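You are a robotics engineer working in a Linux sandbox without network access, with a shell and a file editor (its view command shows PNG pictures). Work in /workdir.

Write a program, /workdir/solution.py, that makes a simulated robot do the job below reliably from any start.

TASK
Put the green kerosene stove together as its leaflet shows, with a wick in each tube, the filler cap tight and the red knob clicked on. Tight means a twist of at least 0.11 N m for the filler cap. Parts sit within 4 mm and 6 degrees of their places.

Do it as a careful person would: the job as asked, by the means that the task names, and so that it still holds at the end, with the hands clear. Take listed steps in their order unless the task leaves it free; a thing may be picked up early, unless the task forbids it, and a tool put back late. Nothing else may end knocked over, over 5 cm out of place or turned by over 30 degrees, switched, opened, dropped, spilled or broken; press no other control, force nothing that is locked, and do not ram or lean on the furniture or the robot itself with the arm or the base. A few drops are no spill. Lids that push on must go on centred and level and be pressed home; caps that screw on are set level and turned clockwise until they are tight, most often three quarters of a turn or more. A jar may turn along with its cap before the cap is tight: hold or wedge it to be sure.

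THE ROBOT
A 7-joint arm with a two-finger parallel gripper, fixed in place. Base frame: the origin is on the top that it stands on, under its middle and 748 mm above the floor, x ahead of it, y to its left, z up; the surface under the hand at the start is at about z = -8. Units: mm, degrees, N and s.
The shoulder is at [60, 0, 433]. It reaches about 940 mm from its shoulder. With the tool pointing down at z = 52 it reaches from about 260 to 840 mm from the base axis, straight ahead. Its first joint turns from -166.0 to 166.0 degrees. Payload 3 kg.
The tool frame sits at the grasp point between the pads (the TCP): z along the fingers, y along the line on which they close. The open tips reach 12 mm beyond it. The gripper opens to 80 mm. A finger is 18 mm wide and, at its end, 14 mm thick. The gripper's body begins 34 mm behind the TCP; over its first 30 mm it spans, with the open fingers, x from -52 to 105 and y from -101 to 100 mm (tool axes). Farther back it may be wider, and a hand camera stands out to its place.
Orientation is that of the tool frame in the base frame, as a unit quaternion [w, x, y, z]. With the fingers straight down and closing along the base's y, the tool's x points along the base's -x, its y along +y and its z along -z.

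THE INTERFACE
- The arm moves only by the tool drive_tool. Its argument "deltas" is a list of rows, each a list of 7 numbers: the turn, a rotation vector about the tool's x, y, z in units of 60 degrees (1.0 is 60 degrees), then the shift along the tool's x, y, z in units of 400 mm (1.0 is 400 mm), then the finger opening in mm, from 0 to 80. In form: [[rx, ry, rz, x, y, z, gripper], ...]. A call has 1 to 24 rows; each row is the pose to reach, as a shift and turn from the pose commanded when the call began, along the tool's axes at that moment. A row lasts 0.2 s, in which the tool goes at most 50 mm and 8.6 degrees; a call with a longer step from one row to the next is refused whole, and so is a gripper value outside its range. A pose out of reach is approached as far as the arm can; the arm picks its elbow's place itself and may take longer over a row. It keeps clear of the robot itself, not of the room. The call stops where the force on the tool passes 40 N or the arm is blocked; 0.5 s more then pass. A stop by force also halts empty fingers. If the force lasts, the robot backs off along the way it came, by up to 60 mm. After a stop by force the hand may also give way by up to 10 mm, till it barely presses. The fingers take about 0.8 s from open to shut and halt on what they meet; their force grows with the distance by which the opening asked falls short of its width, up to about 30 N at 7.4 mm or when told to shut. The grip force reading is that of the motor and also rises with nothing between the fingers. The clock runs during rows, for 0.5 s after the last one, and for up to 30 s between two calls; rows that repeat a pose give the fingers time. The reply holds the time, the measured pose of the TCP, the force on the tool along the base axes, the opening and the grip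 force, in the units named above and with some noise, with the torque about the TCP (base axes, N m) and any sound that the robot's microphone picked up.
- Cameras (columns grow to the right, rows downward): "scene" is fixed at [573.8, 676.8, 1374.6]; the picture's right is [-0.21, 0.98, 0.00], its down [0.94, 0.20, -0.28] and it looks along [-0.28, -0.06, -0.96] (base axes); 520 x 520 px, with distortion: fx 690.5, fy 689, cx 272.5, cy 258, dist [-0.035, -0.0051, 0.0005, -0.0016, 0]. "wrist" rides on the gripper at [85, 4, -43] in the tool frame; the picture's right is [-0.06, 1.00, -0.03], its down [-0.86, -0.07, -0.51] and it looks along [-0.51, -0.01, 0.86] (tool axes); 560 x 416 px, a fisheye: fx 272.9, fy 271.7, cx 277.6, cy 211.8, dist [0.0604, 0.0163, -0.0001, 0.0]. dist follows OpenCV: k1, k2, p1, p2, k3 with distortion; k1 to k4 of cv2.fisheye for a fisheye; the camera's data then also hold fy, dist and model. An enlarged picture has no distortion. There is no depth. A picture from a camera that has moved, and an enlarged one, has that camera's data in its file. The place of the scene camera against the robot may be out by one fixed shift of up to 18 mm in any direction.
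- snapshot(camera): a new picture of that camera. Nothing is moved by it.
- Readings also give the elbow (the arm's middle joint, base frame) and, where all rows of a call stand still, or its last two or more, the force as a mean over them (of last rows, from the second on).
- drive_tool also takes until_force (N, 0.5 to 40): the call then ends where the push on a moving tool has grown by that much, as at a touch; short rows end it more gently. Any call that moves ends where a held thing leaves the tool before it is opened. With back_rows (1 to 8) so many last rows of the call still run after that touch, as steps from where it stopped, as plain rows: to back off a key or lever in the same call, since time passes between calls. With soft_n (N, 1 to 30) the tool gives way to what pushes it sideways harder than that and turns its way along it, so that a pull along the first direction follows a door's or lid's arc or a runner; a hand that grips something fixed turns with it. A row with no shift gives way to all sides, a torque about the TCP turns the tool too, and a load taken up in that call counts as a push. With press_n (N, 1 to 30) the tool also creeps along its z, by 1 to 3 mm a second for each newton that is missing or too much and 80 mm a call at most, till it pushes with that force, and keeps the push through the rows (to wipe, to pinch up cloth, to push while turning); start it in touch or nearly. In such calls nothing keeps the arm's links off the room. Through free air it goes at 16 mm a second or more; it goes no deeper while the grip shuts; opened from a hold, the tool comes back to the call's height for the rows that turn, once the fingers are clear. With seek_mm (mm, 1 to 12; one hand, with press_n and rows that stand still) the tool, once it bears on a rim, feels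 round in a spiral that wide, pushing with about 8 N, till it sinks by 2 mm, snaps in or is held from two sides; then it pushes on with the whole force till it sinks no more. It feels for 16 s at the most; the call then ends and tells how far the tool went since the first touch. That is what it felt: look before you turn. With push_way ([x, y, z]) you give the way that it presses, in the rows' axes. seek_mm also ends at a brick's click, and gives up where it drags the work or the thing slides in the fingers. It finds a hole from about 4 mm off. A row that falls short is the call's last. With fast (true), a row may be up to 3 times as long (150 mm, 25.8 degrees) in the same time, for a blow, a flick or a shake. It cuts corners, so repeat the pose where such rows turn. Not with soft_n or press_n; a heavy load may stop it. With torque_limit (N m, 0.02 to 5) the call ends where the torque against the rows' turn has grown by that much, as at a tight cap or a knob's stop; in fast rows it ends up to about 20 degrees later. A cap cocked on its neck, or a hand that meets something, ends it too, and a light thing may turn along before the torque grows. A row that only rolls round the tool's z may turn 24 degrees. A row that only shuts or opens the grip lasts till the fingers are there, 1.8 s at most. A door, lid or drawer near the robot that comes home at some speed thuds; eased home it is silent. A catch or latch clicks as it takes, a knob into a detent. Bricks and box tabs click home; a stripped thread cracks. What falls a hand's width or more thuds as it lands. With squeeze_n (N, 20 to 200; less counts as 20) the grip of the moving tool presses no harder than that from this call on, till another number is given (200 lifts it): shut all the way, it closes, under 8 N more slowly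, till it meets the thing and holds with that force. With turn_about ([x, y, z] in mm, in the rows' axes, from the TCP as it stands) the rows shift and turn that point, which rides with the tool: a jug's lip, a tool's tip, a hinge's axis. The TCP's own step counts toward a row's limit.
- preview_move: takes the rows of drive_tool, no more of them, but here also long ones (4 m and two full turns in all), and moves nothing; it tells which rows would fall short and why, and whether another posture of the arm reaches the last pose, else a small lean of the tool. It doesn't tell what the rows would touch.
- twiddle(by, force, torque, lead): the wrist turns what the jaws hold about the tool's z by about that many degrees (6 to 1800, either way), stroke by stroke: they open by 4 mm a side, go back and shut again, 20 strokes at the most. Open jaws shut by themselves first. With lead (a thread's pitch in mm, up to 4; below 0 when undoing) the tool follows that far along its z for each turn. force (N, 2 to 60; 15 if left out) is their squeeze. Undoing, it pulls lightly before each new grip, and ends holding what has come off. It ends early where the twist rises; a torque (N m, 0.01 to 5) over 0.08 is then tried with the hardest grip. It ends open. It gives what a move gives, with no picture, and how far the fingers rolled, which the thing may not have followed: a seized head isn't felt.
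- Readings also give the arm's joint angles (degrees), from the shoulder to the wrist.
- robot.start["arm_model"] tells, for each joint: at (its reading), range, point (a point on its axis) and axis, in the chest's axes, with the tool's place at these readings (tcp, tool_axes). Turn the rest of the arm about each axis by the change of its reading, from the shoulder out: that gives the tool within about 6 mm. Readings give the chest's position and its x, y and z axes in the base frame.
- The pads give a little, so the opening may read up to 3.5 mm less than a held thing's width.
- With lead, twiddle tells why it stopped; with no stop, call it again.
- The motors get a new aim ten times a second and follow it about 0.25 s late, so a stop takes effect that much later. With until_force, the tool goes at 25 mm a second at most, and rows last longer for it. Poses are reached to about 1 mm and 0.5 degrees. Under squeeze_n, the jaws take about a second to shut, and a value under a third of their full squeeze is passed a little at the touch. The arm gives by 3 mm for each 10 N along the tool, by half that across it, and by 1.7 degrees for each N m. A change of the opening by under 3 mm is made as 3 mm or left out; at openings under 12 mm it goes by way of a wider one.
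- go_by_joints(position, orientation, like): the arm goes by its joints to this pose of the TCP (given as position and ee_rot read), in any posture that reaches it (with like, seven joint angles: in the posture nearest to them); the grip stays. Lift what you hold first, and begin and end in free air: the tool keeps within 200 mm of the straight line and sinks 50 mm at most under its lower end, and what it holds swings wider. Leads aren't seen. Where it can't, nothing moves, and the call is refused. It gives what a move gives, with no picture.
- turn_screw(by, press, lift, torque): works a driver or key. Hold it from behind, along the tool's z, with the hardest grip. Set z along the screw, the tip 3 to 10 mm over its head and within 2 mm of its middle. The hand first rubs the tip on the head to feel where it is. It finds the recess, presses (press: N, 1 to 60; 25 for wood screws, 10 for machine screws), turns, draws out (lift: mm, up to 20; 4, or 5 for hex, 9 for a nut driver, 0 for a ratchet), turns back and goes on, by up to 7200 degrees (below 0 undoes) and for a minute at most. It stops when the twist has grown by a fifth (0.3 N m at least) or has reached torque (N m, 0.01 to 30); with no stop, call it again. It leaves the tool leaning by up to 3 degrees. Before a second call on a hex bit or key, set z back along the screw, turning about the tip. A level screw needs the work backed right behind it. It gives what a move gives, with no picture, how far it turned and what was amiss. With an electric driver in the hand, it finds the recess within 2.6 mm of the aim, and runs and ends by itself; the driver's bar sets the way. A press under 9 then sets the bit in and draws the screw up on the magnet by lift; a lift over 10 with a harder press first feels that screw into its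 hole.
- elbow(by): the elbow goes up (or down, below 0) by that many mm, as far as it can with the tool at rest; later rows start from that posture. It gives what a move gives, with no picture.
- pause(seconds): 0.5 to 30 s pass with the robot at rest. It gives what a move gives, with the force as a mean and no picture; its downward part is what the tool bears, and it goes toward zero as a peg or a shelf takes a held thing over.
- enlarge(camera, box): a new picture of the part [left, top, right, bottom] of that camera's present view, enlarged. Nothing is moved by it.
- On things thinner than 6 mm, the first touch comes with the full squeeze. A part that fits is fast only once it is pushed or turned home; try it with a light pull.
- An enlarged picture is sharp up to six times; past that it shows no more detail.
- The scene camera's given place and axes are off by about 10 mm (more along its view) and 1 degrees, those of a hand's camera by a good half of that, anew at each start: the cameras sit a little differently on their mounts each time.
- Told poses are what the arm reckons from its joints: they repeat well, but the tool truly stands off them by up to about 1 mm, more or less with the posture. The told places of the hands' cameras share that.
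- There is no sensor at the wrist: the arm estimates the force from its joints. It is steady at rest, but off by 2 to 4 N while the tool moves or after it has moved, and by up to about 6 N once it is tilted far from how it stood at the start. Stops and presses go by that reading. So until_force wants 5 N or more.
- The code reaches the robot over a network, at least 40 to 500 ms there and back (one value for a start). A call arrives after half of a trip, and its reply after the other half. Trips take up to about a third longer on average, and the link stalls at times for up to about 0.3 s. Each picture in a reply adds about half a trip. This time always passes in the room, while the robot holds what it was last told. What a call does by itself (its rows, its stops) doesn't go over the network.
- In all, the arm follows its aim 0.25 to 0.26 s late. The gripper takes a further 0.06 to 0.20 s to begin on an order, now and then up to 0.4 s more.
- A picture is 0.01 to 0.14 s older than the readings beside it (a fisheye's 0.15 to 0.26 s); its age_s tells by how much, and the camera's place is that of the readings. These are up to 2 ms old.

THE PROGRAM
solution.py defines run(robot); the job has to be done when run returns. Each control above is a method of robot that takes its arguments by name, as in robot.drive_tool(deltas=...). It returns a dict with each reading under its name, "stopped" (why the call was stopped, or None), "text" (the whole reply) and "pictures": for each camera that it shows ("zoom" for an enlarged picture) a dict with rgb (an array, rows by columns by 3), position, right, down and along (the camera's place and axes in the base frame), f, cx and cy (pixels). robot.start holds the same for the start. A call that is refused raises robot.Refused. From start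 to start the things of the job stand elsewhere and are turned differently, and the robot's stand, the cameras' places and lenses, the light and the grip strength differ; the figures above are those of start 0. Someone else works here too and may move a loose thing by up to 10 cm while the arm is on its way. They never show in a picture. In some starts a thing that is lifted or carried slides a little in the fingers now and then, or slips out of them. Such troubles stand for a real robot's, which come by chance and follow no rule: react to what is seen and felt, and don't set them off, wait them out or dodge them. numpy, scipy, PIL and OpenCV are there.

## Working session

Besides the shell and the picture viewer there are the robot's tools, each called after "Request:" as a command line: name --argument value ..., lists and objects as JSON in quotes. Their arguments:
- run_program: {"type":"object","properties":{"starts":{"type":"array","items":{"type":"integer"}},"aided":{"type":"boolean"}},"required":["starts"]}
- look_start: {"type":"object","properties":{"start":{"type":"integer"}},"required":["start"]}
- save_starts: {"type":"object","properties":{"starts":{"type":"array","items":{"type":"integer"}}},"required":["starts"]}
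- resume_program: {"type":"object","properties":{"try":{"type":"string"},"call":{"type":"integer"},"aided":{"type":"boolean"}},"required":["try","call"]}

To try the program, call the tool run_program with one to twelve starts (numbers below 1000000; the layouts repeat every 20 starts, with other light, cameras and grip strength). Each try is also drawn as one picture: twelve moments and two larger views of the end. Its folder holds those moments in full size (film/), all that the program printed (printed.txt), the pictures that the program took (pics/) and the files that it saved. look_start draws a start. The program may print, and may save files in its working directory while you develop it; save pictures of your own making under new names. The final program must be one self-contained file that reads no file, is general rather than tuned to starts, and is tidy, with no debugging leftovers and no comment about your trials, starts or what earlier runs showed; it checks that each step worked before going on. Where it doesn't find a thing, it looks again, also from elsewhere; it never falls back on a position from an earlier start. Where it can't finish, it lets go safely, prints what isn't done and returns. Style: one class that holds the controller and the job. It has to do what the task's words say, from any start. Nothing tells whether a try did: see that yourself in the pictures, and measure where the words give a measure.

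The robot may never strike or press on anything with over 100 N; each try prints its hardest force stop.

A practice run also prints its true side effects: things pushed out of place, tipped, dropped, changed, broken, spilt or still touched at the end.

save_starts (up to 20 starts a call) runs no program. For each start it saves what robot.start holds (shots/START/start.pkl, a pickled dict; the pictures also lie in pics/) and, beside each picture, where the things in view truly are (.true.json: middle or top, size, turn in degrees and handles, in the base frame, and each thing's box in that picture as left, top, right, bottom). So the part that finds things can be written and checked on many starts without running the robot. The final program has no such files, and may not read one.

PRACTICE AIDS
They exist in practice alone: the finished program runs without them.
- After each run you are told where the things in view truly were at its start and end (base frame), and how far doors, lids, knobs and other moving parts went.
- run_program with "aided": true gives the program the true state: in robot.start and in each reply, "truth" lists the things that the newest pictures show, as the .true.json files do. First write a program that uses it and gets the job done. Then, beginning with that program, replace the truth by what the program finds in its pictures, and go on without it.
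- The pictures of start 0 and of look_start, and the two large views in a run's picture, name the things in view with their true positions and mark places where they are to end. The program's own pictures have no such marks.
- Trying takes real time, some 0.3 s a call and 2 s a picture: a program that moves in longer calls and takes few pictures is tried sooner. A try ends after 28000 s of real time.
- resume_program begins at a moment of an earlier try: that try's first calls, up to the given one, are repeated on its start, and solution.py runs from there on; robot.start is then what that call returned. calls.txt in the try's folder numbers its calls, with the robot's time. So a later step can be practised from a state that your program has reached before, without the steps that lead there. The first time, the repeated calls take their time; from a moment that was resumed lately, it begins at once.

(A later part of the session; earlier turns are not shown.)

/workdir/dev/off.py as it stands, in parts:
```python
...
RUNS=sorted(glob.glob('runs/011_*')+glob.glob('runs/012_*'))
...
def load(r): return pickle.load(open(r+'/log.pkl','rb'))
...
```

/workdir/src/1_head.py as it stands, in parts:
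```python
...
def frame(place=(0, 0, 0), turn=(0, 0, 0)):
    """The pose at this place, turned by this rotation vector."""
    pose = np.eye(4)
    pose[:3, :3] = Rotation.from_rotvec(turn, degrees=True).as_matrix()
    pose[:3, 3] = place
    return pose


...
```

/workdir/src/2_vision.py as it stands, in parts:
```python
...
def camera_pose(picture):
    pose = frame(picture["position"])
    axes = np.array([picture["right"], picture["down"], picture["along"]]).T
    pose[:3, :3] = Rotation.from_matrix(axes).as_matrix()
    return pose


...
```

```bash
cd /workdir && cat src/2_vision.py
```

```text
# ---------------------------------------------------------------- pictures

def camera_pose(picture):
    pose = frame(picture["position"])
    axes = np.array([picture["right"], picture["down"], picture["along"]]).T
    pose[:3, :3] = Rotation.from_matrix(axes).as_matrix()
    return pose


def make_view(picture, fix):
    """A picture with its camera's pose, put right by the mount's error."""
    told = camera_pose(picture)
    image = cv2.GaussianBlur(picture["rgb"].astype(np.float32), (0, 0), 0.8)
    return SimpleNamespace(lens=picture, image=image, told=told, pose=told @ fix,
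                           clear=np.ones(image.shape[:2], np.float32))


def project(view, points):
    lens = view.lens
    local = (np.asarray(points, float) - view.pose[:3, 3]) @ view.pose[:3, :3]
    if lens.get("model") == "fisheye":
        off = np.maximum(np.linalg.norm(local[..., :2], axis=-1, keepdims=True), 1e-9)
        angle = np.arctan2(off, local[..., 2:])
        flat = local[..., :2] / off * angle * np.polyval(np.r_[lens["dist"][::-1], 1], angle ** 2)
    else:
        flat = local[..., :2] / np.maximum(local[..., 2:], 1e-3)
    return flat * [lens["f"], lens.get("fy", lens["f"])] + [lens["cx"], lens["cy"]]


def sample(image, pixels):
    """The image's values at an array of pixels; zero outside the image."""
    grid = np.clip(pixels, -9, 9999).reshape(-1, pixels.shape[-2], 2).astype(np.float32)
    return cv2.remap(image, grid, None, cv2.INTER_LINEAR).reshape(pixels.shape[:-1] + image.shape[2:])


def slopes(image):
    """The colour gradient's structure tensor (xx, xy, yy) at each pixel."""
    gx, gy = cv2.Sobel(image, -1, 1, 0) / 8, cv2.Sobel(image, -1, 0, 1) / 8
    return np.dstack([(gx * gx).sum(2), (gx * gy).sum(2), (gy * gy).sum(2)])


def edginess(tensor, nx, ny):
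    """From 0 to 1: how clearly the colour changes along this normal and not across it."""
    xx, xy, yy = tensor[..., 0], tensor[..., 1], tensor[..., 2]
    along = np.maximum(xx * (nx * nx) + xy * (2 * nx * ny) + yy * (ny * ny), 0)
    excess = np.maximum(np.sqrt(along) - 1.5 * np.sqrt(np.maximum(xx + yy - along, 0)), 0)
    return excess / (excess + 2)


def colour_at(view, pose, radius):
    """The median colour of a disc about the pose's origin."""
    disc = [np.r_[polar(radius * np.sqrt(k / 40), 137.5 * k), 0] for k in range(40)]
    return np.median(sample(view.image, project(view, carry(pose, disc))), axis=0) + 1


# ---------------------------------------------------------------- outlines

def hidden(points, eye, drums):
    """Which points lie behind one of the cylinders; a point inside a cylinder isn't hidden by it."""
    out = np.zeros(len(points), bool)
    ray = eye - points
    flat = np.maximum((ray[:, :2] ** 2).sum(1), 1e-9)
    rise = np.where(np.abs(ray[:, 2]) < 1e-6, 1e-6, ray[:, 2])
    for d in drums:
        off = points[:, :2] - d.at
        middle = -(off * ray[:, :2]).sum(1) / flat
        spread = middle ** 2 - ((off ** 2).sum(1) - (d.radius - 0.05) ** 2) / flat
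        half = np.sqrt(np.maximum(spread, 0))
        levels = np.sort([(d.low - points[:, 2]) / rise, (d.high - points[:, 2]) / rise], axis=0)
        enter, leave = np.maximum(middle - half, levels[0]), np.minimum(middle + half, levels[1])
        out |= (leave > enter + 1e-6) & (enter > -1e-6)
    return out


def outline(model, pose, view):
    """The model's edges that the view can see, as points and tangents in the model's frame."""
    eye = carry(inv(pose), view.pose[:3, 3]) / model.scale
    points, tangents, lines = [], [], list(model.lines)
    for d in model.drums:
        angles = np.linspace(0, 360, int(np.clip(2.5 * d.radius, 24, 96)), endpoint=False)
        for height in [d.high] * ("t" in d.edges) + [d.low] * ("f" in d.edges):
            points.append(np.c_[d.at + polar(d.radius, angles).T, np.full(len(angles), height)])
            tangents.append(np.c_[polar(1, angles + 90).T, np.zeros(len(angles))])
        away = np.linalg.norm(eye[:2] - d.at)
        if "s" in d.edges and away > 1.3 * d.radius:
            for side in (-1, 1):
                at = d.at + polar(d.radius, bearing(eye[:2] - d.at) + side * np.degrees(np.arccos(d.radius / away)))
                lines.append((np.r_[at, d.low], np.r_[at, d.high]))
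    for start, end in lines:
        count = int(np.clip(np.linalg.norm(np.cross(end - start, unit(eye - start))) / 2, 2, 20))
        points.append(start + np.outer((np.arange(count) + 0.5) / count, end - start))
        tangents.append(np.tile(unit(end - start), (count, 1)))
    points, tangents = np.vstack(points), np.vstack(tangents)
    seen = ~hidden(points, eye, model.drums)
    points = points * model.scale
    seen &= sample(view.clear, project(view, carry(pose, points))) > 0.99
    return points[seen], tangents[seen]


def normals(view, points, tangents):
    pixels = project(view, points)
    along = unit(project(view, points + 0.05 * tangents) - pixels)
    return pixels, np.stack([along[..., 1], -along[..., 0]], axis=-1)


def match(view, model, pose, trials, blur=0.0):
    """How well the outline, as seen at this pose, lies on edges at each of the trial poses."""
    points, tangents = outline(model, pose, view)
    if len(points) < 12:
        return np.zeros(len(trials))
    tensor = slopes(cv2.GaussianBlur(view.image, (0, 0), blur) * np.sqrt(1 + blur) if blur else view.image)
    scores = []
    for batch in np.array_split(np.array(trials), len(trials) // 1000 + 1):
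        turns = batch[:, :3, :3].transpose(0, 2, 1)
        pixels, normal = normals(view, points @ turns + batch[:, None, :3, 3], tangents @ turns)
        scores.append(edginess(sample(tensor, pixels), normal[..., 0], normal[..., 1]).mean(1))
    return np.concatenate(scores)


def find_edges(view, model, pose, reach):
    """Pairs each point of the outline with the nearest clear edge within reach (pixels)."""
    points, tangents = outline(model, pose, view)
    if not len(points):
        return SimpleNamespace(points=points, pixels=np.zeros((0, 2)), normal=np.zeros((0, 2)), weight=np.zeros(0))
    pixels, normal = normals(view, carry(pose, points), tangents @ pose[:3, :3].T)
    steps = np.arange(-reach - 1, reach + 1.1, 0.5)
    across = pixels[:, None] + normal[:, None] * steps[:, None]
    along = (normal[:, ::-1] * [-1, 1])[:, None]
    profile = sum(sample(view.image, across + k * along) for k in (-1.5, 0, 1.5)) / 3
    slope = np.linalg.norm(profile[:, 2:] - profile[:, :-2], axis=2)
    before, here, after, steps = slope[:, :-2], slope[:, 1:-1], slope[:, 2:], steps[2:-2]
    merit = ((here >= before) & (here > after)) * here / (here + 6) * np.exp(-(steps / reach) ** 2)
    best = np.arange(len(points)), merit.argmax(1)
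    bend = np.minimum(before[best] - 2 * here[best] + after[best], -1e-6)
    shift = steps[best[1]] + np.clip(0.25 * (before[best] - after[best]) / bend, -0.5, 0.5)
    weight = (merit[best] > 0) * np.clip((here[best] - 1) / 4, 0, 1)
    return SimpleNamespace(points=points, pixels=pixels + normal * shift[:, None], normal=normal, weight=weight)


def misses(view, pose, edges):
    return ((project(view, carry(pose, edges.points)) - edges.pixels) * edges.normal).sum(1)


def soft_misses(view, pose, edges):
    miss = misses(view, pose, edges)
    return edges.weight * np.sign(miss) * np.sqrt(np.log1p((miss / 0.7) ** 2))


def support(view, model, pose, within=1.2):
    """The share of the visible outline that lies on an edge."""
    edges = find_edges(view, model, pose, 2.5 * within)
    if len(edges.points) < 12:
        return 0.0
    return float(np.mean((np.abs(misses(view, pose, edges)) < within) * np.minimum(3 * edges.weight, 1)))


def refine(views, model, pose, give, reaches=(4, 2.5, 2)):
    """Fits the pose to the edges; give is how far it may shift along and turn about its own axes."""
    give = np.array(give, float)
    change = np.zeros(6)

    def moved(x):
        return pose @ frame((x * give)[:3], (x * give)[3:])

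    for reach in reaches:
        found = [(view, find_edges(view, model, moved(change), reach)) for view in views]
        change = least_squares(lambda x: np.concatenate([soft_misses(v, moved(x), e) for v, e in found] + [x]),
                               change, max_nfev=15).x
    return moved(change)


# ---------------------------------------------------------------- searching

def ground_grid(low, high, step):
    return np.dstack(np.meshgrid(np.arange(low[0], high[0], step), np.arange(low[1], high[1], step)))


def shifted(image, by):
    return cv2.warpAffine(image, np.array([[1, 0, -by[0]], [0, 1, -by[1]]], float), image.shape[1::-1])


def rim_map(views, grid, rims):
    """For each place of the grid, how well the views show level circles (radius, height) about it."""
    step = grid[0, 1, 0] - grid[0, 0, 0]
    total, count = np.zeros((2,) + grid.shape[:2], np.float32)
    for view in views:
        for radius, height in rims:
            level = np.dstack([grid, np.full(grid.shape[:2], height)])
            rows, cols = np.nonzero(sample(view.clear, project(view, level[::8, ::8])))
            if not len(rows):
                continue
            part = np.s_[max(8 * rows.min() - 8, 0):8 * rows.max() + 9, max(8 * cols.min() - 8, 0):8 * cols.max() + 9]
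            pixels = project(view, level[part])
            coarse = step * view.lens["f"] / abs(view.pose[2, 3] - height)
            image = cv2.GaussianBlur(view.image, (0, 0), 0.5 * coarse) if coarse > 1.5 else view.image
            seen = cv2.erode(np.float32(sample(view.clear, pixels) > 0.99), np.ones((3, 3)))
            tensor = slopes(sample(image, pixels)) * seen[..., None]
            for angle in np.arange(16) * 180 / 16:
                nx, ny = polar(1, angle).tolist()
                edge = edginess(tensor, nx, ny)
                for side in (-1, 1):
                    total[part] += shifted(edge, polar(side * radius / step, angle))
                    count[part] += shifted(seen, polar(side * radius / step, angle))
    return total / np.maximum(count, 32 * len(rims) * min(len(views), 1.5))


def peaks(score, grid, apart, most):
    """The best places of a map, as (score, place), no two of them close together."""
    score, found = score.copy(), []
    for _ in range(most):
        best = np.unravel_index(score.argmax(), score.shape)
        found.append((float(score[best]), grid[best]))
        score[np.linalg.norm(grid - grid[best], axis=2) < apart] = 0
    return found


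def best_pattern(score, grid, patterns):
    """Which pattern of offsets gathers the most from the map, and where: (score, index, place)."""
    step, found = grid[0, 1, 0] - grid[0, 0, 0], []
    for index, offsets in enumerate(patterns):
        total = sum(shifted(score, offset / step) for offset in offsets) / len(offsets)
        found.append((float(total.max()), index, grid[np.unravel_index(total.argmax(), total.shape)]))
    return max(found, key=lambda f: f[0])


def turned(offsets, angle):
    return np.array(offsets) @ frame(turn=(0, 0, angle))[:2, :2].T


def model_of(kind, scale):
    return SimpleNamespace(drums=SHAPES[kind], lines=BARS if kind == "stand" else [], scale=scale)


def spot_bare_tank(view, near):
    """The tank's pose and size as one view suggests them, and how well that fits."""
    grid = ground_grid(near - 100, near + 100, 0.7)
    tubes = cv2.GaussianBlur(rim_map([view], grid, [(7.6, 108), (5.9, 107)]), (0, 0), 0.8)
    trials = [(size, angle) for size in np.arange(0.84, 1.16, 0.02) for angle in np.arange(0, 60, 1.5)]
    _, index, place = best_pattern(tubes, grid, [size * turned(TUBES, angle) for size, angle in trials])
    size, angle = trials[index]
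    model = model_of("tank", size)
    poses = [refine([view], model, frame(np.r_[place, 108 - 115.6 * size], (0, 0, angle + 60 * k)),
                    (3, 3, 5, 1, 1, 2)) for k in range(6)]
    pose = max(poses, key=lambda p: support(view, model, p))
    return pose, size, support(view, model, pose)


def solve_mount(views, sightings):
    """The camera mount's error and the tank's pose and size that agree with all views."""
    edges = [find_edges(v, model_of("tank", size), pose, 2) for v, (pose, size, _) in zip(views, sightings)]
    for found, (_, size, _) in zip(edges, sightings):
        found.points = found.points / size

    def unpack(x):
        return frame(x[:3], x[3:6]), frame(x[6:9], (0, 0, x[9])), x[10] / 100

    def residuals(x):
        fix, pose, scale = unpack(x)
        out = [x[:6] / [6, 6, 6, 1, 1, 1], x[11:] / 0.08]
        for view, found, stray in zip(views, edges, x[11:].reshape(-1, 3)):
            view.pose = frame(stray) @ view.told @ fix
            out.append(found.weight * misses(view, pose @ np.diag([scale, scale, scale, 1]), found))
        return np.concatenate(out)

    pose, size, _ = sightings[0]
    start = np.r_[np.zeros(6), pose[:3, 3], bearing(pose[:, 0]), 100 * size, np.zeros(3 * len(views))]
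    result = least_squares(residuals, least_squares(residuals, start).x, loss="soft_l1", f_scale=0.5)
    return unpack(result.x) + (float(np.abs(result.x[11:]).max()),)
```

```bash
cd /workdir && ls dev runs && cat dev/off.py dev/t_cal.py dev/base.py dev/h.py dev/e7.py dev/lg.py dev/mt.py
```

```text
dev:
ba003.pkl
base.py
cal.pkl
e1.py
e2.py
e3.py
e4.py
e5.py
e6.py
e7.py
fit0.py
g1.py
g2.py
h.py
lg.py
mont.py
mt.py
off.py
t_cal.py
tab.py

runs:
002_start4
003_start10
004_start10
005_start10
006_start10
007_start10
008_start10
009_start10
011_start20
011_start21
011_start22
011_start23
011_start24
011_start25
011_start26
011_start27
011_start28
011_start29
012_start12
012_start30
012_start31
012_start32
012_start33
012_start34
012_start35
012_start36
012_start37
012_start38
012_start39
012_start5
import pickle,glob,sys,time,os
os.environ.setdefault('OMP_NUM_THREADS','1'); os.environ.setdefault('OPENBLAS_NUM_THREADS','1')
for f in sorted(glob.glob('/workdir/src/[0-9]*.py')): exec(compile(open(f).read(),f,'exec'))
np.set_printoptions(precision=2,suppress=True,linewidth=170)
RUNS=sorted(glob.glob('runs/011_*')+glob.glob('runs/012_*'))
NM={'cap':'filler cap','knob':'wick knob','spreader':'flame spreader','stand':'pot stand','shield':'heat shield','outer':'outer flame sleeve','inner':'inner flame sleeve','wick':'stove wick','tank':'stove tank'}
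def load(r): return pickle.load(open(r+'/log.pkl','rb'))
def overlay(view,model,pose,im=None,col=(255,255,0)):
    if im is None: im=np.ascontiguousarray(view.lens['rgb'][...,::-1])
    for u in project(view,carry(pose,outline(model,pose,view)[0])): cv2.circle(im,tuple(np.round(u*16).astype(int).tolist()),14,col,-1,cv2.LINE_AA,4)
    return im
def mont(ims,cols,out='v/a.png',s=1):
    h=max(i.shape[0] for i in ims); w=max(i.shape[1] for i in ims)
    ims=[cv2.copyMakeBorder(i,0,h-i.shape[0],0,w-i.shape[1],cv2.BORDER_CONSTANT) for i in ims]
    while len(ims)%cols: ims.append(np.zeros_like(ims[0]))
    m=np.vstack([np.hstack(ims[k:k+cols]) for k in range(0,len(ims),cols)])
    cv2.imwrite(out,cv2.resize(m,None,fx=s,fy=s,interpolation=cv2.INTER_AREA))
def pmap(f,xs):
    import multiprocessing as mp
    cv2.setNumThreads(0)
    with mp.Pool(2) as p: return p.map(f,xs,1)
from off import *
def one(r):
    t0=time.time(); D=load(r); T=D['T']['stove tank'][0]
    V=[make_view(l['pic'],np.eye(4)) for l in D['log'] if l['tag']=='tank']
    S=[spot_bare_tank(v,np.array(T['centre'][:2])+7) for v in V]
    fix,pose,s,stray=solve_mount(V,S)
    print(r[9:],np.array([x[2] for x in S]),'fix',fix[:3,3],turn_of(fix),'err',pose[:3,3]-np.r_[T['centre'][:2],T['foot_top_z'][0]],'%.1f size %.1f stray %.2f t %.0f'%(wrap(bearing(pose[:,0])-T['yaw']),216*s-T['size'][0],stray,time.time()-t0),flush=True)
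    return r,(fix,pose,s)
pickle.dump(dict(pmap(one,RUNS)),open('dev/cal.pkl','wb'))
import numpy as np, cv2, pickle, time
from scipy.spatial.transform import Rotation as Rot
SH=np.array([60.,0,433])
def rz(a): return Rot.from_euler('z',a,degrees=True).as_matrix()
def ry(a): return Rot.from_euler('y',a,degrees=True).as_matrix()
def rx(a): return Rot.from_euler('x',a,degrees=True).as_matrix()
def down(yaw,pitch=0,roll=0): return rz(yaw)@ry(-pitch)@rx(roll)@np.diag([-1.,1,-1])
def wrap(a): return (a+180)%360-180
def azim(p): return np.degrees(np.arctan2(p[1]-SH[1],p[0]-SH[0]))
def heading(R): return np.degrees(np.arctan2(-R[0,1]-R[1,0],R[1,1]-R[0,0]))
class Dev:
    def __init__(s,robot):
        s.r=robot; s.take(robot.start); s.ap,s.aR=s.p,s.R; s.gap=80; s.log=[]
        w=robot.start['pictures'].get('wrist') or robot.snapshot(camera='wrist')['pictures']['wrist']
        s.w=w
        s.cR=s.R.T@np.array([w['right'],w['down'],w['along']]).T; s.cp=s.R.T@(w['position']-s.p)
        s.T={}
        s.truth(robot.start)
    def truth(s,r):
        n={}
        for t in r.get('truth',[]): n.setdefault(t['name'],[]).append(t)
        s.T.update({k:v for k,v in n.items() if len(v)>=len(s.T.get(k,[]))})
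    def take(s,r):
        s.last=r
        s.p=np.array(r['position'],float); q=r['ee_rot']; s.R=Rot.from_quat([q[1],q[2],q[3],q[0]]).as_matrix(); s.q=r['joint angles']
        return r
    def rows(s,poses,gap=None):
        g=s.gap if gap is None else gap
        return [list(map(float,np.r_[Rot.from_matrix(s.aR.T@R).as_rotvec(degrees=True)/60,s.aR.T@(p-s.ap)/400,g])) for p,R in poses]
    def drive(s,poses,al=.35,**k):
        r=s.take(s.r.drive_tool(deltas=s.rows(poses),**k)); p,R=poses[-1]
        if r['stopped'] or 'press_n' in k or np.linalg.norm(p-s.p)>12: al=1
        s.ap=p+al*(s.p-p); s.aR=Rot.from_rotvec(al*Rot.from_matrix(s.R@R.T).as_rotvec()).as_matrix()@R
        return r
    def move(s,p,R=None,step=40,still=1,**k):
        p=np.array(p,float); R=s.aR if R is None else R
        p0,R0=s.ap,s.aR
        h0,h1=heading(R0),heading(R)
        rel=lambda h,p:wrap(h-azim(p)-45)+45
        dh=rel(h1,p)-rel(h0,p0)+wrap(azim(p)-azim(p0))
        t0=Rot.from_matrix(down(h0).T@R0).as_rotvec(); t1=Rot.from_matrix(down(h1).T@R).as_rotvec()
        n=int(max(1,np.ceil(np.linalg.norm(p-p0)/step),np.ceil(np.hypot(dh,np.degrees(np.linalg.norm(t1-t0)))/7.5)))
        P=[(p0+(p-p0)*t,down(h0+dh*t)@Rot.from_rotvec(t0+(t1-t0)*t).as_matrix()) for t in np.arange(1,n+1)/n]
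        P+=[P[-1]]*still
        for i in range(0,len(P),22):
            r=s.drive(P[i:i+22],**k)
            if r['stopped']:
                break
        return r
    def settle(s,p,R,tol=0.5):
        for i in range(3):
            if np.linalg.norm(p-s.p)<tol and np.degrees(Rot.from_matrix(s.R.T@R).magnitude())<0.4: break
            s.drive([(p,R)]*2)
    def grip(s,g,n=1,**k):
        s.gap=g
        return s.drive([(s.ap,s.aR)]*n,al=0,**k)
    def fish(s,X):
        c=(np.atleast_2d(X)-(s.p+s.R@s.cp))@(s.R@s.cR)
        r=np.hypot(c[:,0],c[:,1]); th=np.arctan2(r,c[:,2]); k=s.w['dist']
        d=th*(1+k[0]*th**2+k[1]*th**4+k[2]*th**6+k[3]*th**8)/np.maximum(r,1e-9)
        return np.c_[s.w['f']*d*c[:,0]+s.w['cx'],s.w['fy']*d*c[:,1]+s.w['cy']]
    def zoom(s,X,rad,tag=''):
        X=np.array(X,float)
        u=s.fish(X)[0]; h=max(45,s.w['f']*np.arctan(rad/np.linalg.norm(X-(s.p+s.R@s.cp))))
        box=[max(0,u[0]-h),max(0,u[1]-h),min(560,u[0]+h),min(416,u[1]+h)]
        return s.box(box,tag)
    def box(s,box,tag='',cam='wrist'):
        box=[int(round(b)) for b in box]
        r=s.r.enlarge(camera=cam,box=box); s.truth(r)
        s.log.append(dict(tag=tag,box=box,p=s.p,R=s.R,q=s.q,gap=s.last['finger_gap'],pic=r['pictures']['zoom'],truth=r.get('truth')))
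        return s.log[-1]
    def scene(s,X,rad,tag=''):
        if not hasattr(s,'sc'): s.sc=s.r.start['pictures'].get('scene') or s.r.snapshot(camera='scene')['pictures']['scene']
        c=s.sc; v=np.array([c['right'],c['down'],c['along']])@(X-c['position'])
        u=v[:2]/v[2]*c['f']+[c['cx'],c['cy']]; h=rad/v[2]*c['f']
        return s.box(np.clip([u[0]-h,u[1]-h,u[0]+h,u[1]+h],0,520),tag,'scene')
    def snap(s,tag='',cam='wrist'):
        r=s.r.snapshot(camera=cam); s.truth(r)
        s.log.append(dict(tag=tag,p=s.p,R=s.R,q=s.q,gap=s.last['finger_gap'],pic=r['pictures'][cam],truth=r.get('truth')))
        return s.log[-1]
    def view(s,X,yaw,dist,off=15,pitch=0,roll=0):
        R=down(yaw,pitch,roll); d=R@np.array([-np.sin(np.radians(off)),0,np.cos(np.radians(off))])
        p=np.array(X)-d*dist-R@s.cp
        r=s.move(p,R,still=2)
        return p,R
    def save(s):
        pickle.dump(dict(log=s.log,start=s.r.start,T=s.T),open('log.pkl','wb'))
    def c(s,n,i=0): return np.array(s.T[n][i]['centre'],float)
    def top(s,n,i=0): return np.r_[s.T[n][i]['centre'][:2],s.T[n][i]['foot_top_z'][1]].astype(float)
def show(d,tag):
    r=d.last; ex=[l for l in r['text'].split('\n') if not l.startswith(('time','position','ee_rot','contact_f','ft_t','finger_','joint','elbow','chest'))]
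    print(tag,'t',r['time'],'p',r['position'],'h %.1f'%heading(d.R),'F',r['contact_force'],'M',r['ft_torque'],'gap',r['finger_gap'],r['finger_force'],[e[:170] if 'row' not in e else e[:40] for e in ex if not e.startswith('mean')])
def pick(d,xy,z,h,gap,tag,pitch=0):
    R=down(h,pitch); d.move(np.r_[d.p[:2],max(d.p[2],240)]); d.gap=gap
    d.move(np.r_[xy,240],R); d.move(np.r_[xy,z+30],R); d.settle(np.r_[xy,z+30],R); d.move(np.r_[xy,z],R,step=10); d.settle(np.r_[xy,z],R); show(d,tag+' at')
    d.grip(0); show(d,tag+' gripped'); d.snap(tag+' grip')
    d.move(d.p+[0,0,40],R,step=10); show(d,tag+' lifted')
    d.snap(tag+' lift')
def pol(r,a): return r*np.array([np.cos(np.radians(a)),np.sin(np.radians(a))])
def run(robot):
    d=Dev(robot); t0=time.time()
    d.move(np.r_[d.p[:2],450])
    tk=d.top('stove tank'); a=azim(tk)
    for k in range(10):
        az=a-57+11*k; R=down(az,-22)
        d.move(np.r_[SH[:2]+pol(520,az),560]-R@d.cp,R,still=2)
        d.snap('sv'); d.box([160,0,400,240],'svi'); d.box([160,150,400,390],'svo')
        if k in(0,9): print(d.q)
    d.snap('scene','scene')
    for yaw,dist,off,pitch,roll in [(0,300,25,-15,0),(-80,230,25,0,0),(0,230,30,-25,-22),(0,230,30,-25,22),(95,230,25,0,0),(0,230,25,0,0)]:
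        d.view(tk-[0,0,25],a+yaw,dist,off,pitch,roll); d.zoom(tk-[0,0,25],105,'tank')
    P=[('filler cap',45),('wick knob',45),('flame spreader',50),('pot stand',130),('heat shield',95),('outer flame sleeve',80),('inner flame sleeve',60),('stove wick',80)]
    for n,rad in sorted(P,key=lambda p:azim(d.c(p[0]))):
        X=np.mean([t['centre'] for t in d.T[n]],0); X[2]=d.top(n)[2]; a=azim(X)
        d.view(X,a,(370-X[2])/np.cos(np.radians(12)),25,-13)
        d.zoom(X,rad,n); d.snap('w '+n)
    print(time.time()-t0)
    d.save()
import sys,pickle,cv2,numpy as np,os,glob
# lg.py run cols idx...   (idx may be tag names)
run=sys.argv[1]
if not os.path.exists(run): run=sorted(glob.glob(f'runs/{run}*'))[-1]
L=pickle.load(open(run+'/log.pkl','rb'))['log']
cols=int(sys.argv[2]); sel=[]
for a in sys.argv[3:]:
    sel+= [int(a)] if a.lstrip('-').isdigit() else [i for i,l in enumerate(L) if l['tag']==a]
if not sel: print([(i,l['tag']) for i,l in enumerate(L)]); sys.exit()
ims=[]
for i in sel:
    im=np.ascontiguousarray(L[i]['pic']['rgb'][...,::-1]); cv2.putText(im,f"{i} {L[i]['tag']}",(4,18),0,0.7,(0,255,255),2); ims.append(im)
h=max(i.shape[0] for i in ims); w=max(i.shape[1] for i in ims)
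ims=[cv2.copyMakeBorder(i,0,h-i.shape[0],0,w-i.shape[1],cv2.BORDER_CONSTANT) for i in ims]
while len(ims)%cols: ims.append(np.zeros_like(ims[0]))
m=np.vstack([np.hstack(ims[k:k+cols]) for k in range(0,len(ims),cols)])
s=float(os.environ.get('S',1))
if s!=1: m=cv2.resize(m,None,fx=s,fy=s,interpolation=cv2.INTER_AREA)
cv2.imwrite(os.environ.get('O','v/a.png'),m)
import sys,cv2,numpy as np
out=sys.argv[1]; cols=int(sys.argv[2]); fs=sys.argv[3:]
ims=[cv2.imread(f) for f in fs]
h=max(i.shape[0] for i in ims); w=max(i.shape[1] for i in ims)
ims=[cv2.copyMakeBorder(i,0,h-i.shape[0],0,w-i.shape[1],cv2.BORDER_CONSTANT) for i in ims]
while len(ims)%cols: ims.append(np.zeros_like(ims[0]))
m=np.vstack([np.hstack(ims[k:k+cols]) for k in range(0,len(ims),cols)])
import os
s=float(os.environ.get('S',1))
if s!=1: m=cv2.resize(m,None,fx=s,fy=s,interpolation=cv2.INTER_AREA)
cv2.imwrite(out,m)
```

View /workdir/start0/pics/000_scene.png

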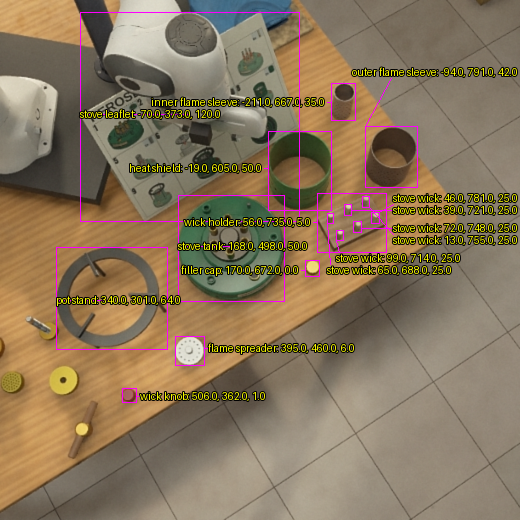

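```bash
cd /workdir && S=0.62 python dev/lg.py 011_start24 5 sv && S=0.6 O=v/b.png python dev/lg.py 011_start24 5 svi svo && python -c "
import pickle
D=pickle.load(open('runs/011_start24/log.pkl','rb'))
for k,v in D['T'].items(): print(k,len(v),v[0])
print(D['start'].keys()); print(D['start']['arm_model'])
"
```

```text
stove tank 1 {'name': 'stove tank', 'centre': [118.0, 447.0, 48.0], 'size': [201.0, 201.0, 108.0], 'yaw': 129.0, 'tilt': 0, 'foot_top_z': [-6.0, 102.0]}
stove wick 6 {'name': 'stove wick', 'centre': [222.0, 583.0, 24.0], 'size': [10.0, 10.0, 50.0], 'yaw': 50.0, 'tilt': 0, 'foot_top_z': [-1.0, 49.0]}
inner flame sleeve 1 {'name': 'inner flame sleeve', 'centre': [37.0, 722.0, 33.0], 'size': [43.0, 43.0, 79.0], 'yaw': 31.0, 'tilt': 0, 'foot_top_z': [-6.0, 73.0]}
outer flame sleeve 1 {'name': 'outer flame sleeve', 'centre': [-132.0, 699.0, 40.0], 'size': [90.0, 88.0, 93.0], 'yaw': 107.0, 'tilt': 0, 'foot_top_z': [-6.0, 87.0]}
flame spreader 1 {'name': 'flame spreader', 'centre': [421.0, 326.0, 7.0], 'size': [54.0, 54.0, 26.0], 'yaw': 113.0, 'tilt': 0, 'foot_top_z': [-6.0, 20.0]}
heat shield 1 {'name': 'heat shield', 'centre': [288.0, 224.0, 47.0], 'size': [121.0, 121.0, 107.0], 'yaw': 129.0, 'tilt': 0, 'foot_top_z': [-6.0, 101.0]}
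pot stand 1 {'name': 'pot stand', 'centre': [-20.0, 600.0, 60.0], 'size': [181.0, 181.0, 133.0], 'yaw': 160.0, 'tilt': 0, 'foot_top_z': [-6.0, 127.0]}
filler cap 1 {'name': 'filler cap', 'centre': [545.0, 226.0, 1.0], 'size': [28.0, 28.0, 15.0], 'yaw': 22.0, 'tilt': 0, 'foot_top_z': [-6.0, 9.0]}
wick knob 1 {'name': 'wick knob', 'centre': [289.0, 477.0, 2.0], 'size': [25.0, 25.0, 17.0], 'yaw': 35.0, 'tilt': 0, 'foot_top_z': [-6.0, 10.0]}
plunger 1 {'name': 'plunger', 'centre': [348.0, 85.0, 53.0], 'size': [33.0, 33.0, 119.0], 'yaw': -177.0, 'tilt': 0, 'foot_top_z': [-6.0, 113.0]}
wick holder 1 {'name': 'wick holder', 'centre': [181.0, 596.0, 6.0], 'size': [115.0, 71.0, 24.0], 'yaw': 135.0, 'tilt': 0, 'foot_top_z': [-6.0, 18.0]}
stove leaflet 1 {'name': 'stove leaflet', 'centre': [-169.0, 401.0, 122.0], 'size': [406.0, 186.0, 256.0], 'yaw': 131.0, 'tilt': 0, 'foot_top_z': [-6.0, 250.0]}
barrel lid 1 {'name': 'barrel lid', 'centre': [477.0, 158.0, 3.0], 'size': [57.0, 57.0, 19.0], 'yaw': 145.0, 'tilt': 0, 'foot_top_z': [-6.0, 13.0]}
cross handle 1 {'name': 'cross handle', 'centre': [622.0, 142.0, 7.0], 'size': [104.0, 27.0, 27.0], 'yaw': 75.0, 'tilt': 0, 'foot_top_z': [-6.0, 20.0]}
dict_keys(['stopped', 'text', 'time', 'position', 'ee_rot', 'contact_force', 'ft_torque', 'finger_gap', 'finger_force', 'joint angles', 'elbow', 'chest position', 'chest axes', 'truth', 'pictures', 'arm_model'])
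{'at': [56.26, -19.65, 2.05, 151.15, 0.89, 48.48, 57.5], 'range': [[-164.0, 164.0], [-99.0, 99.0], [-164.0, 164.0], [6.0, 174.0], [-164.0, 164.0], [-33.0, 179.0], [-209.0, 119.0]], 'point': [[60.0, 0.0, 0.0], [60.0, 0.0, 0.0], [1.0, -88.4, 297.6], [41.7, -22.2, 325.4], [224.0, 267.5, 132.7], [224.0, 267.5, 132.7], [271.2, 341.8, 25.7]], 'axis': [[0.0, 0.0, 1.0], [-0.8316, 0.5554, 0.0], [-0.1868, -0.2796, 0.9418], [-0.8497, 0.5271, -0.012], [0.4015, 0.6322, -0.6627], [-0.8443, 0.5359, -0.0003], [0.0004, 0.0001, -1.0]], 'slides': [False, False, False, False, False, False, False], 'tcp': [271.3, 341.8, -74.3], 'tool_axes': [[-1.0, -0.0017, -0.0004], [-0.0017, 1.0, 0.0001], [0.0004, 0.0001, -1.0]]}
```

View /workdir/v/a.png

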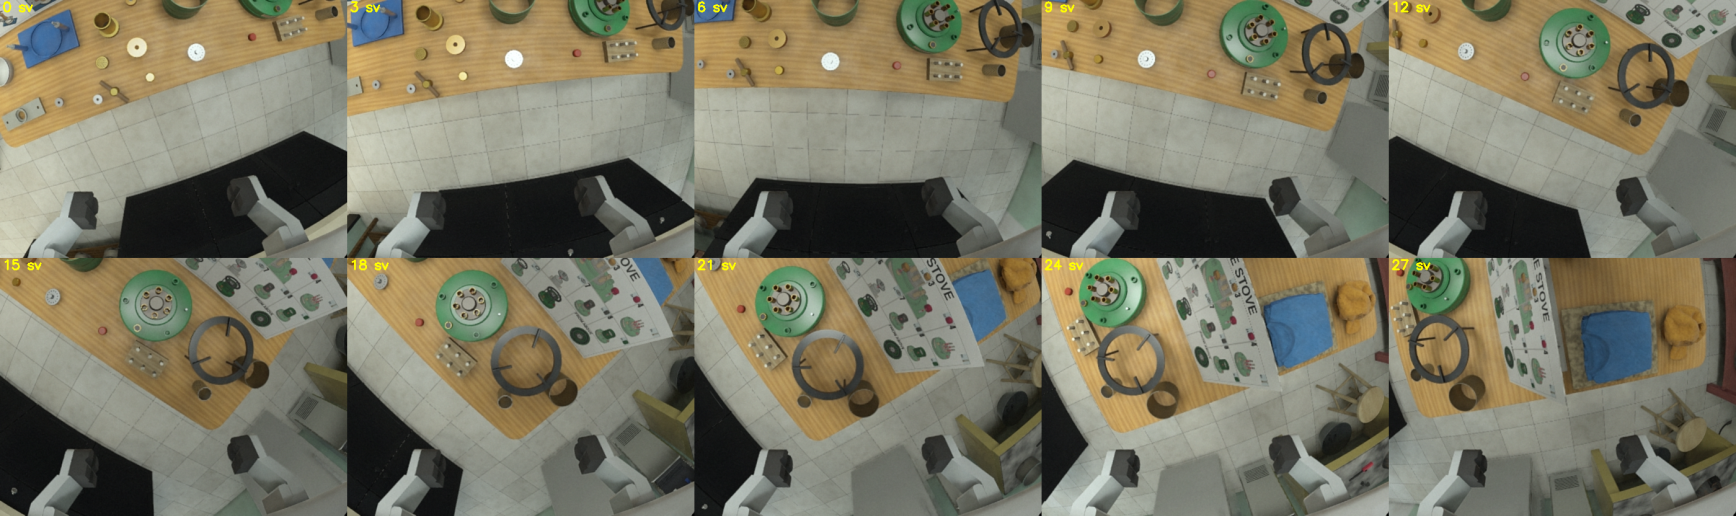

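View /workdir/v/b.png

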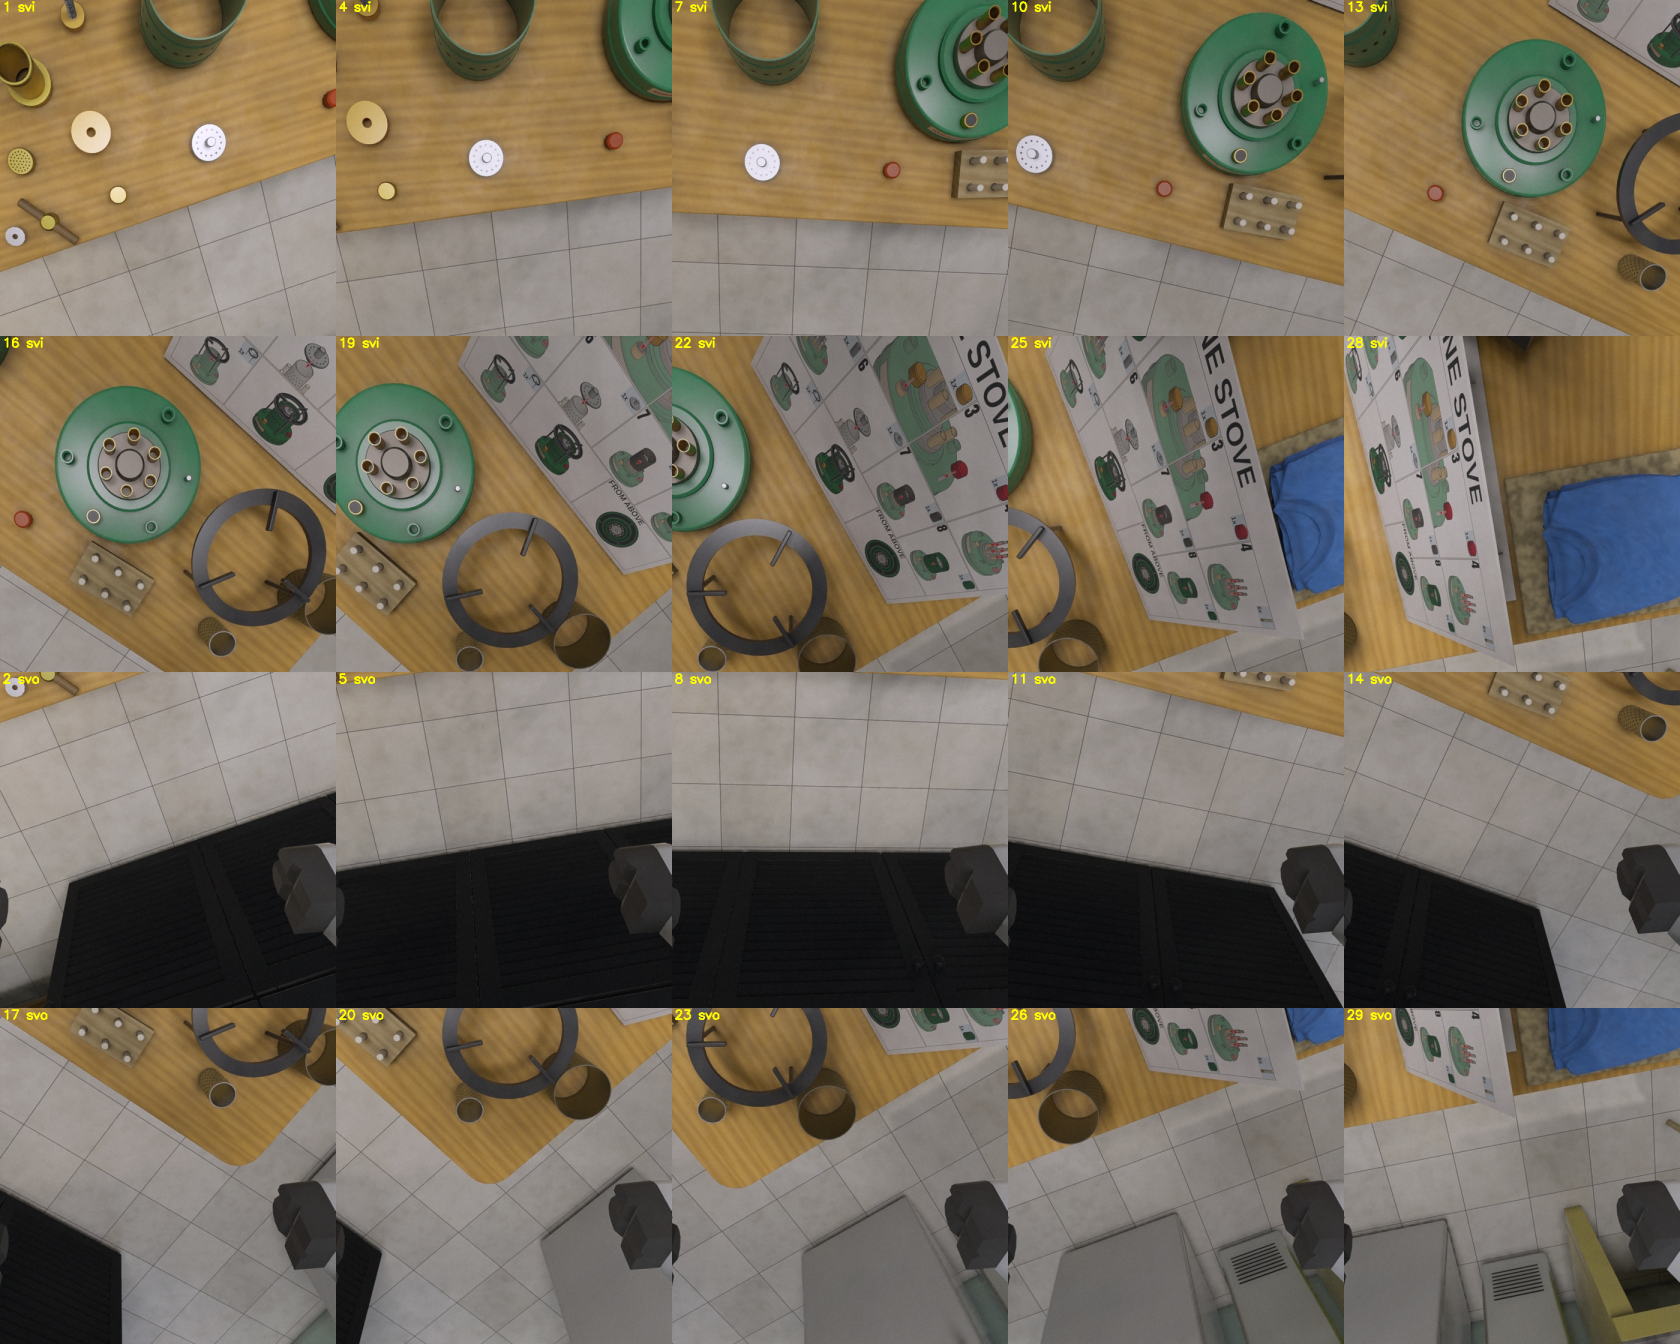

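```bash
cd /workdir && cat > dev/t_m.py <<'E'
from off import *
for f in sorted(glob.glob('shots/*/start.pkl'),key=lambda f:int(f.split('/')[1]))+[r+'/log.pkl' for r in RUNS]:
    S=pickle.load(open(f,'rb')); S=S.get('start',S)
    w=S['pictures']['wrist']; q=S['ee_rot']; P=frame(S['position']); P[:3,:3]=Rotation.from_quat(np.roll(q,-1)).as_matrix()
    M=inv(P)@camera_pose(w); sc=S['pictures']['scene']
    print(f.split('/')[1],M[:3,3],M[:3,2],M[:3,0],'%.0f'%np.degrees(np.arctan2(-M[0,2],M[2,2])),w['rgb'].shape,'%.0f %.0f %.0f'%(w['f'],w['cx'],w['cy']),w.get('model'),'| sc',np.array(sc['position']).round(),sc['rgb'].shape[:2],'%.0f'%sc['f'])
E
PYTHONPATH=dev python dev/t_m.py
```

```text
Traceback (most recent call last):
  File "/workdir/dev/t_m.py", line 1, in <module>
    from off import *
  File "/workdir/dev/off.py", line 3, in <module>
    for f in sorted(glob.glob('/workdir/src/[0-9]*.py')): exec(compile(open(f).read(),f,'exec'))
                                                          ~~~~^^^^^^^^^^^^^^^^^^^^^^^^^^^^^^^^^^
  File "/workdir/src/1_head.py", line 7, in <module>
    import cv2
ModuleNotFoundError: No module named 'cv2'
```

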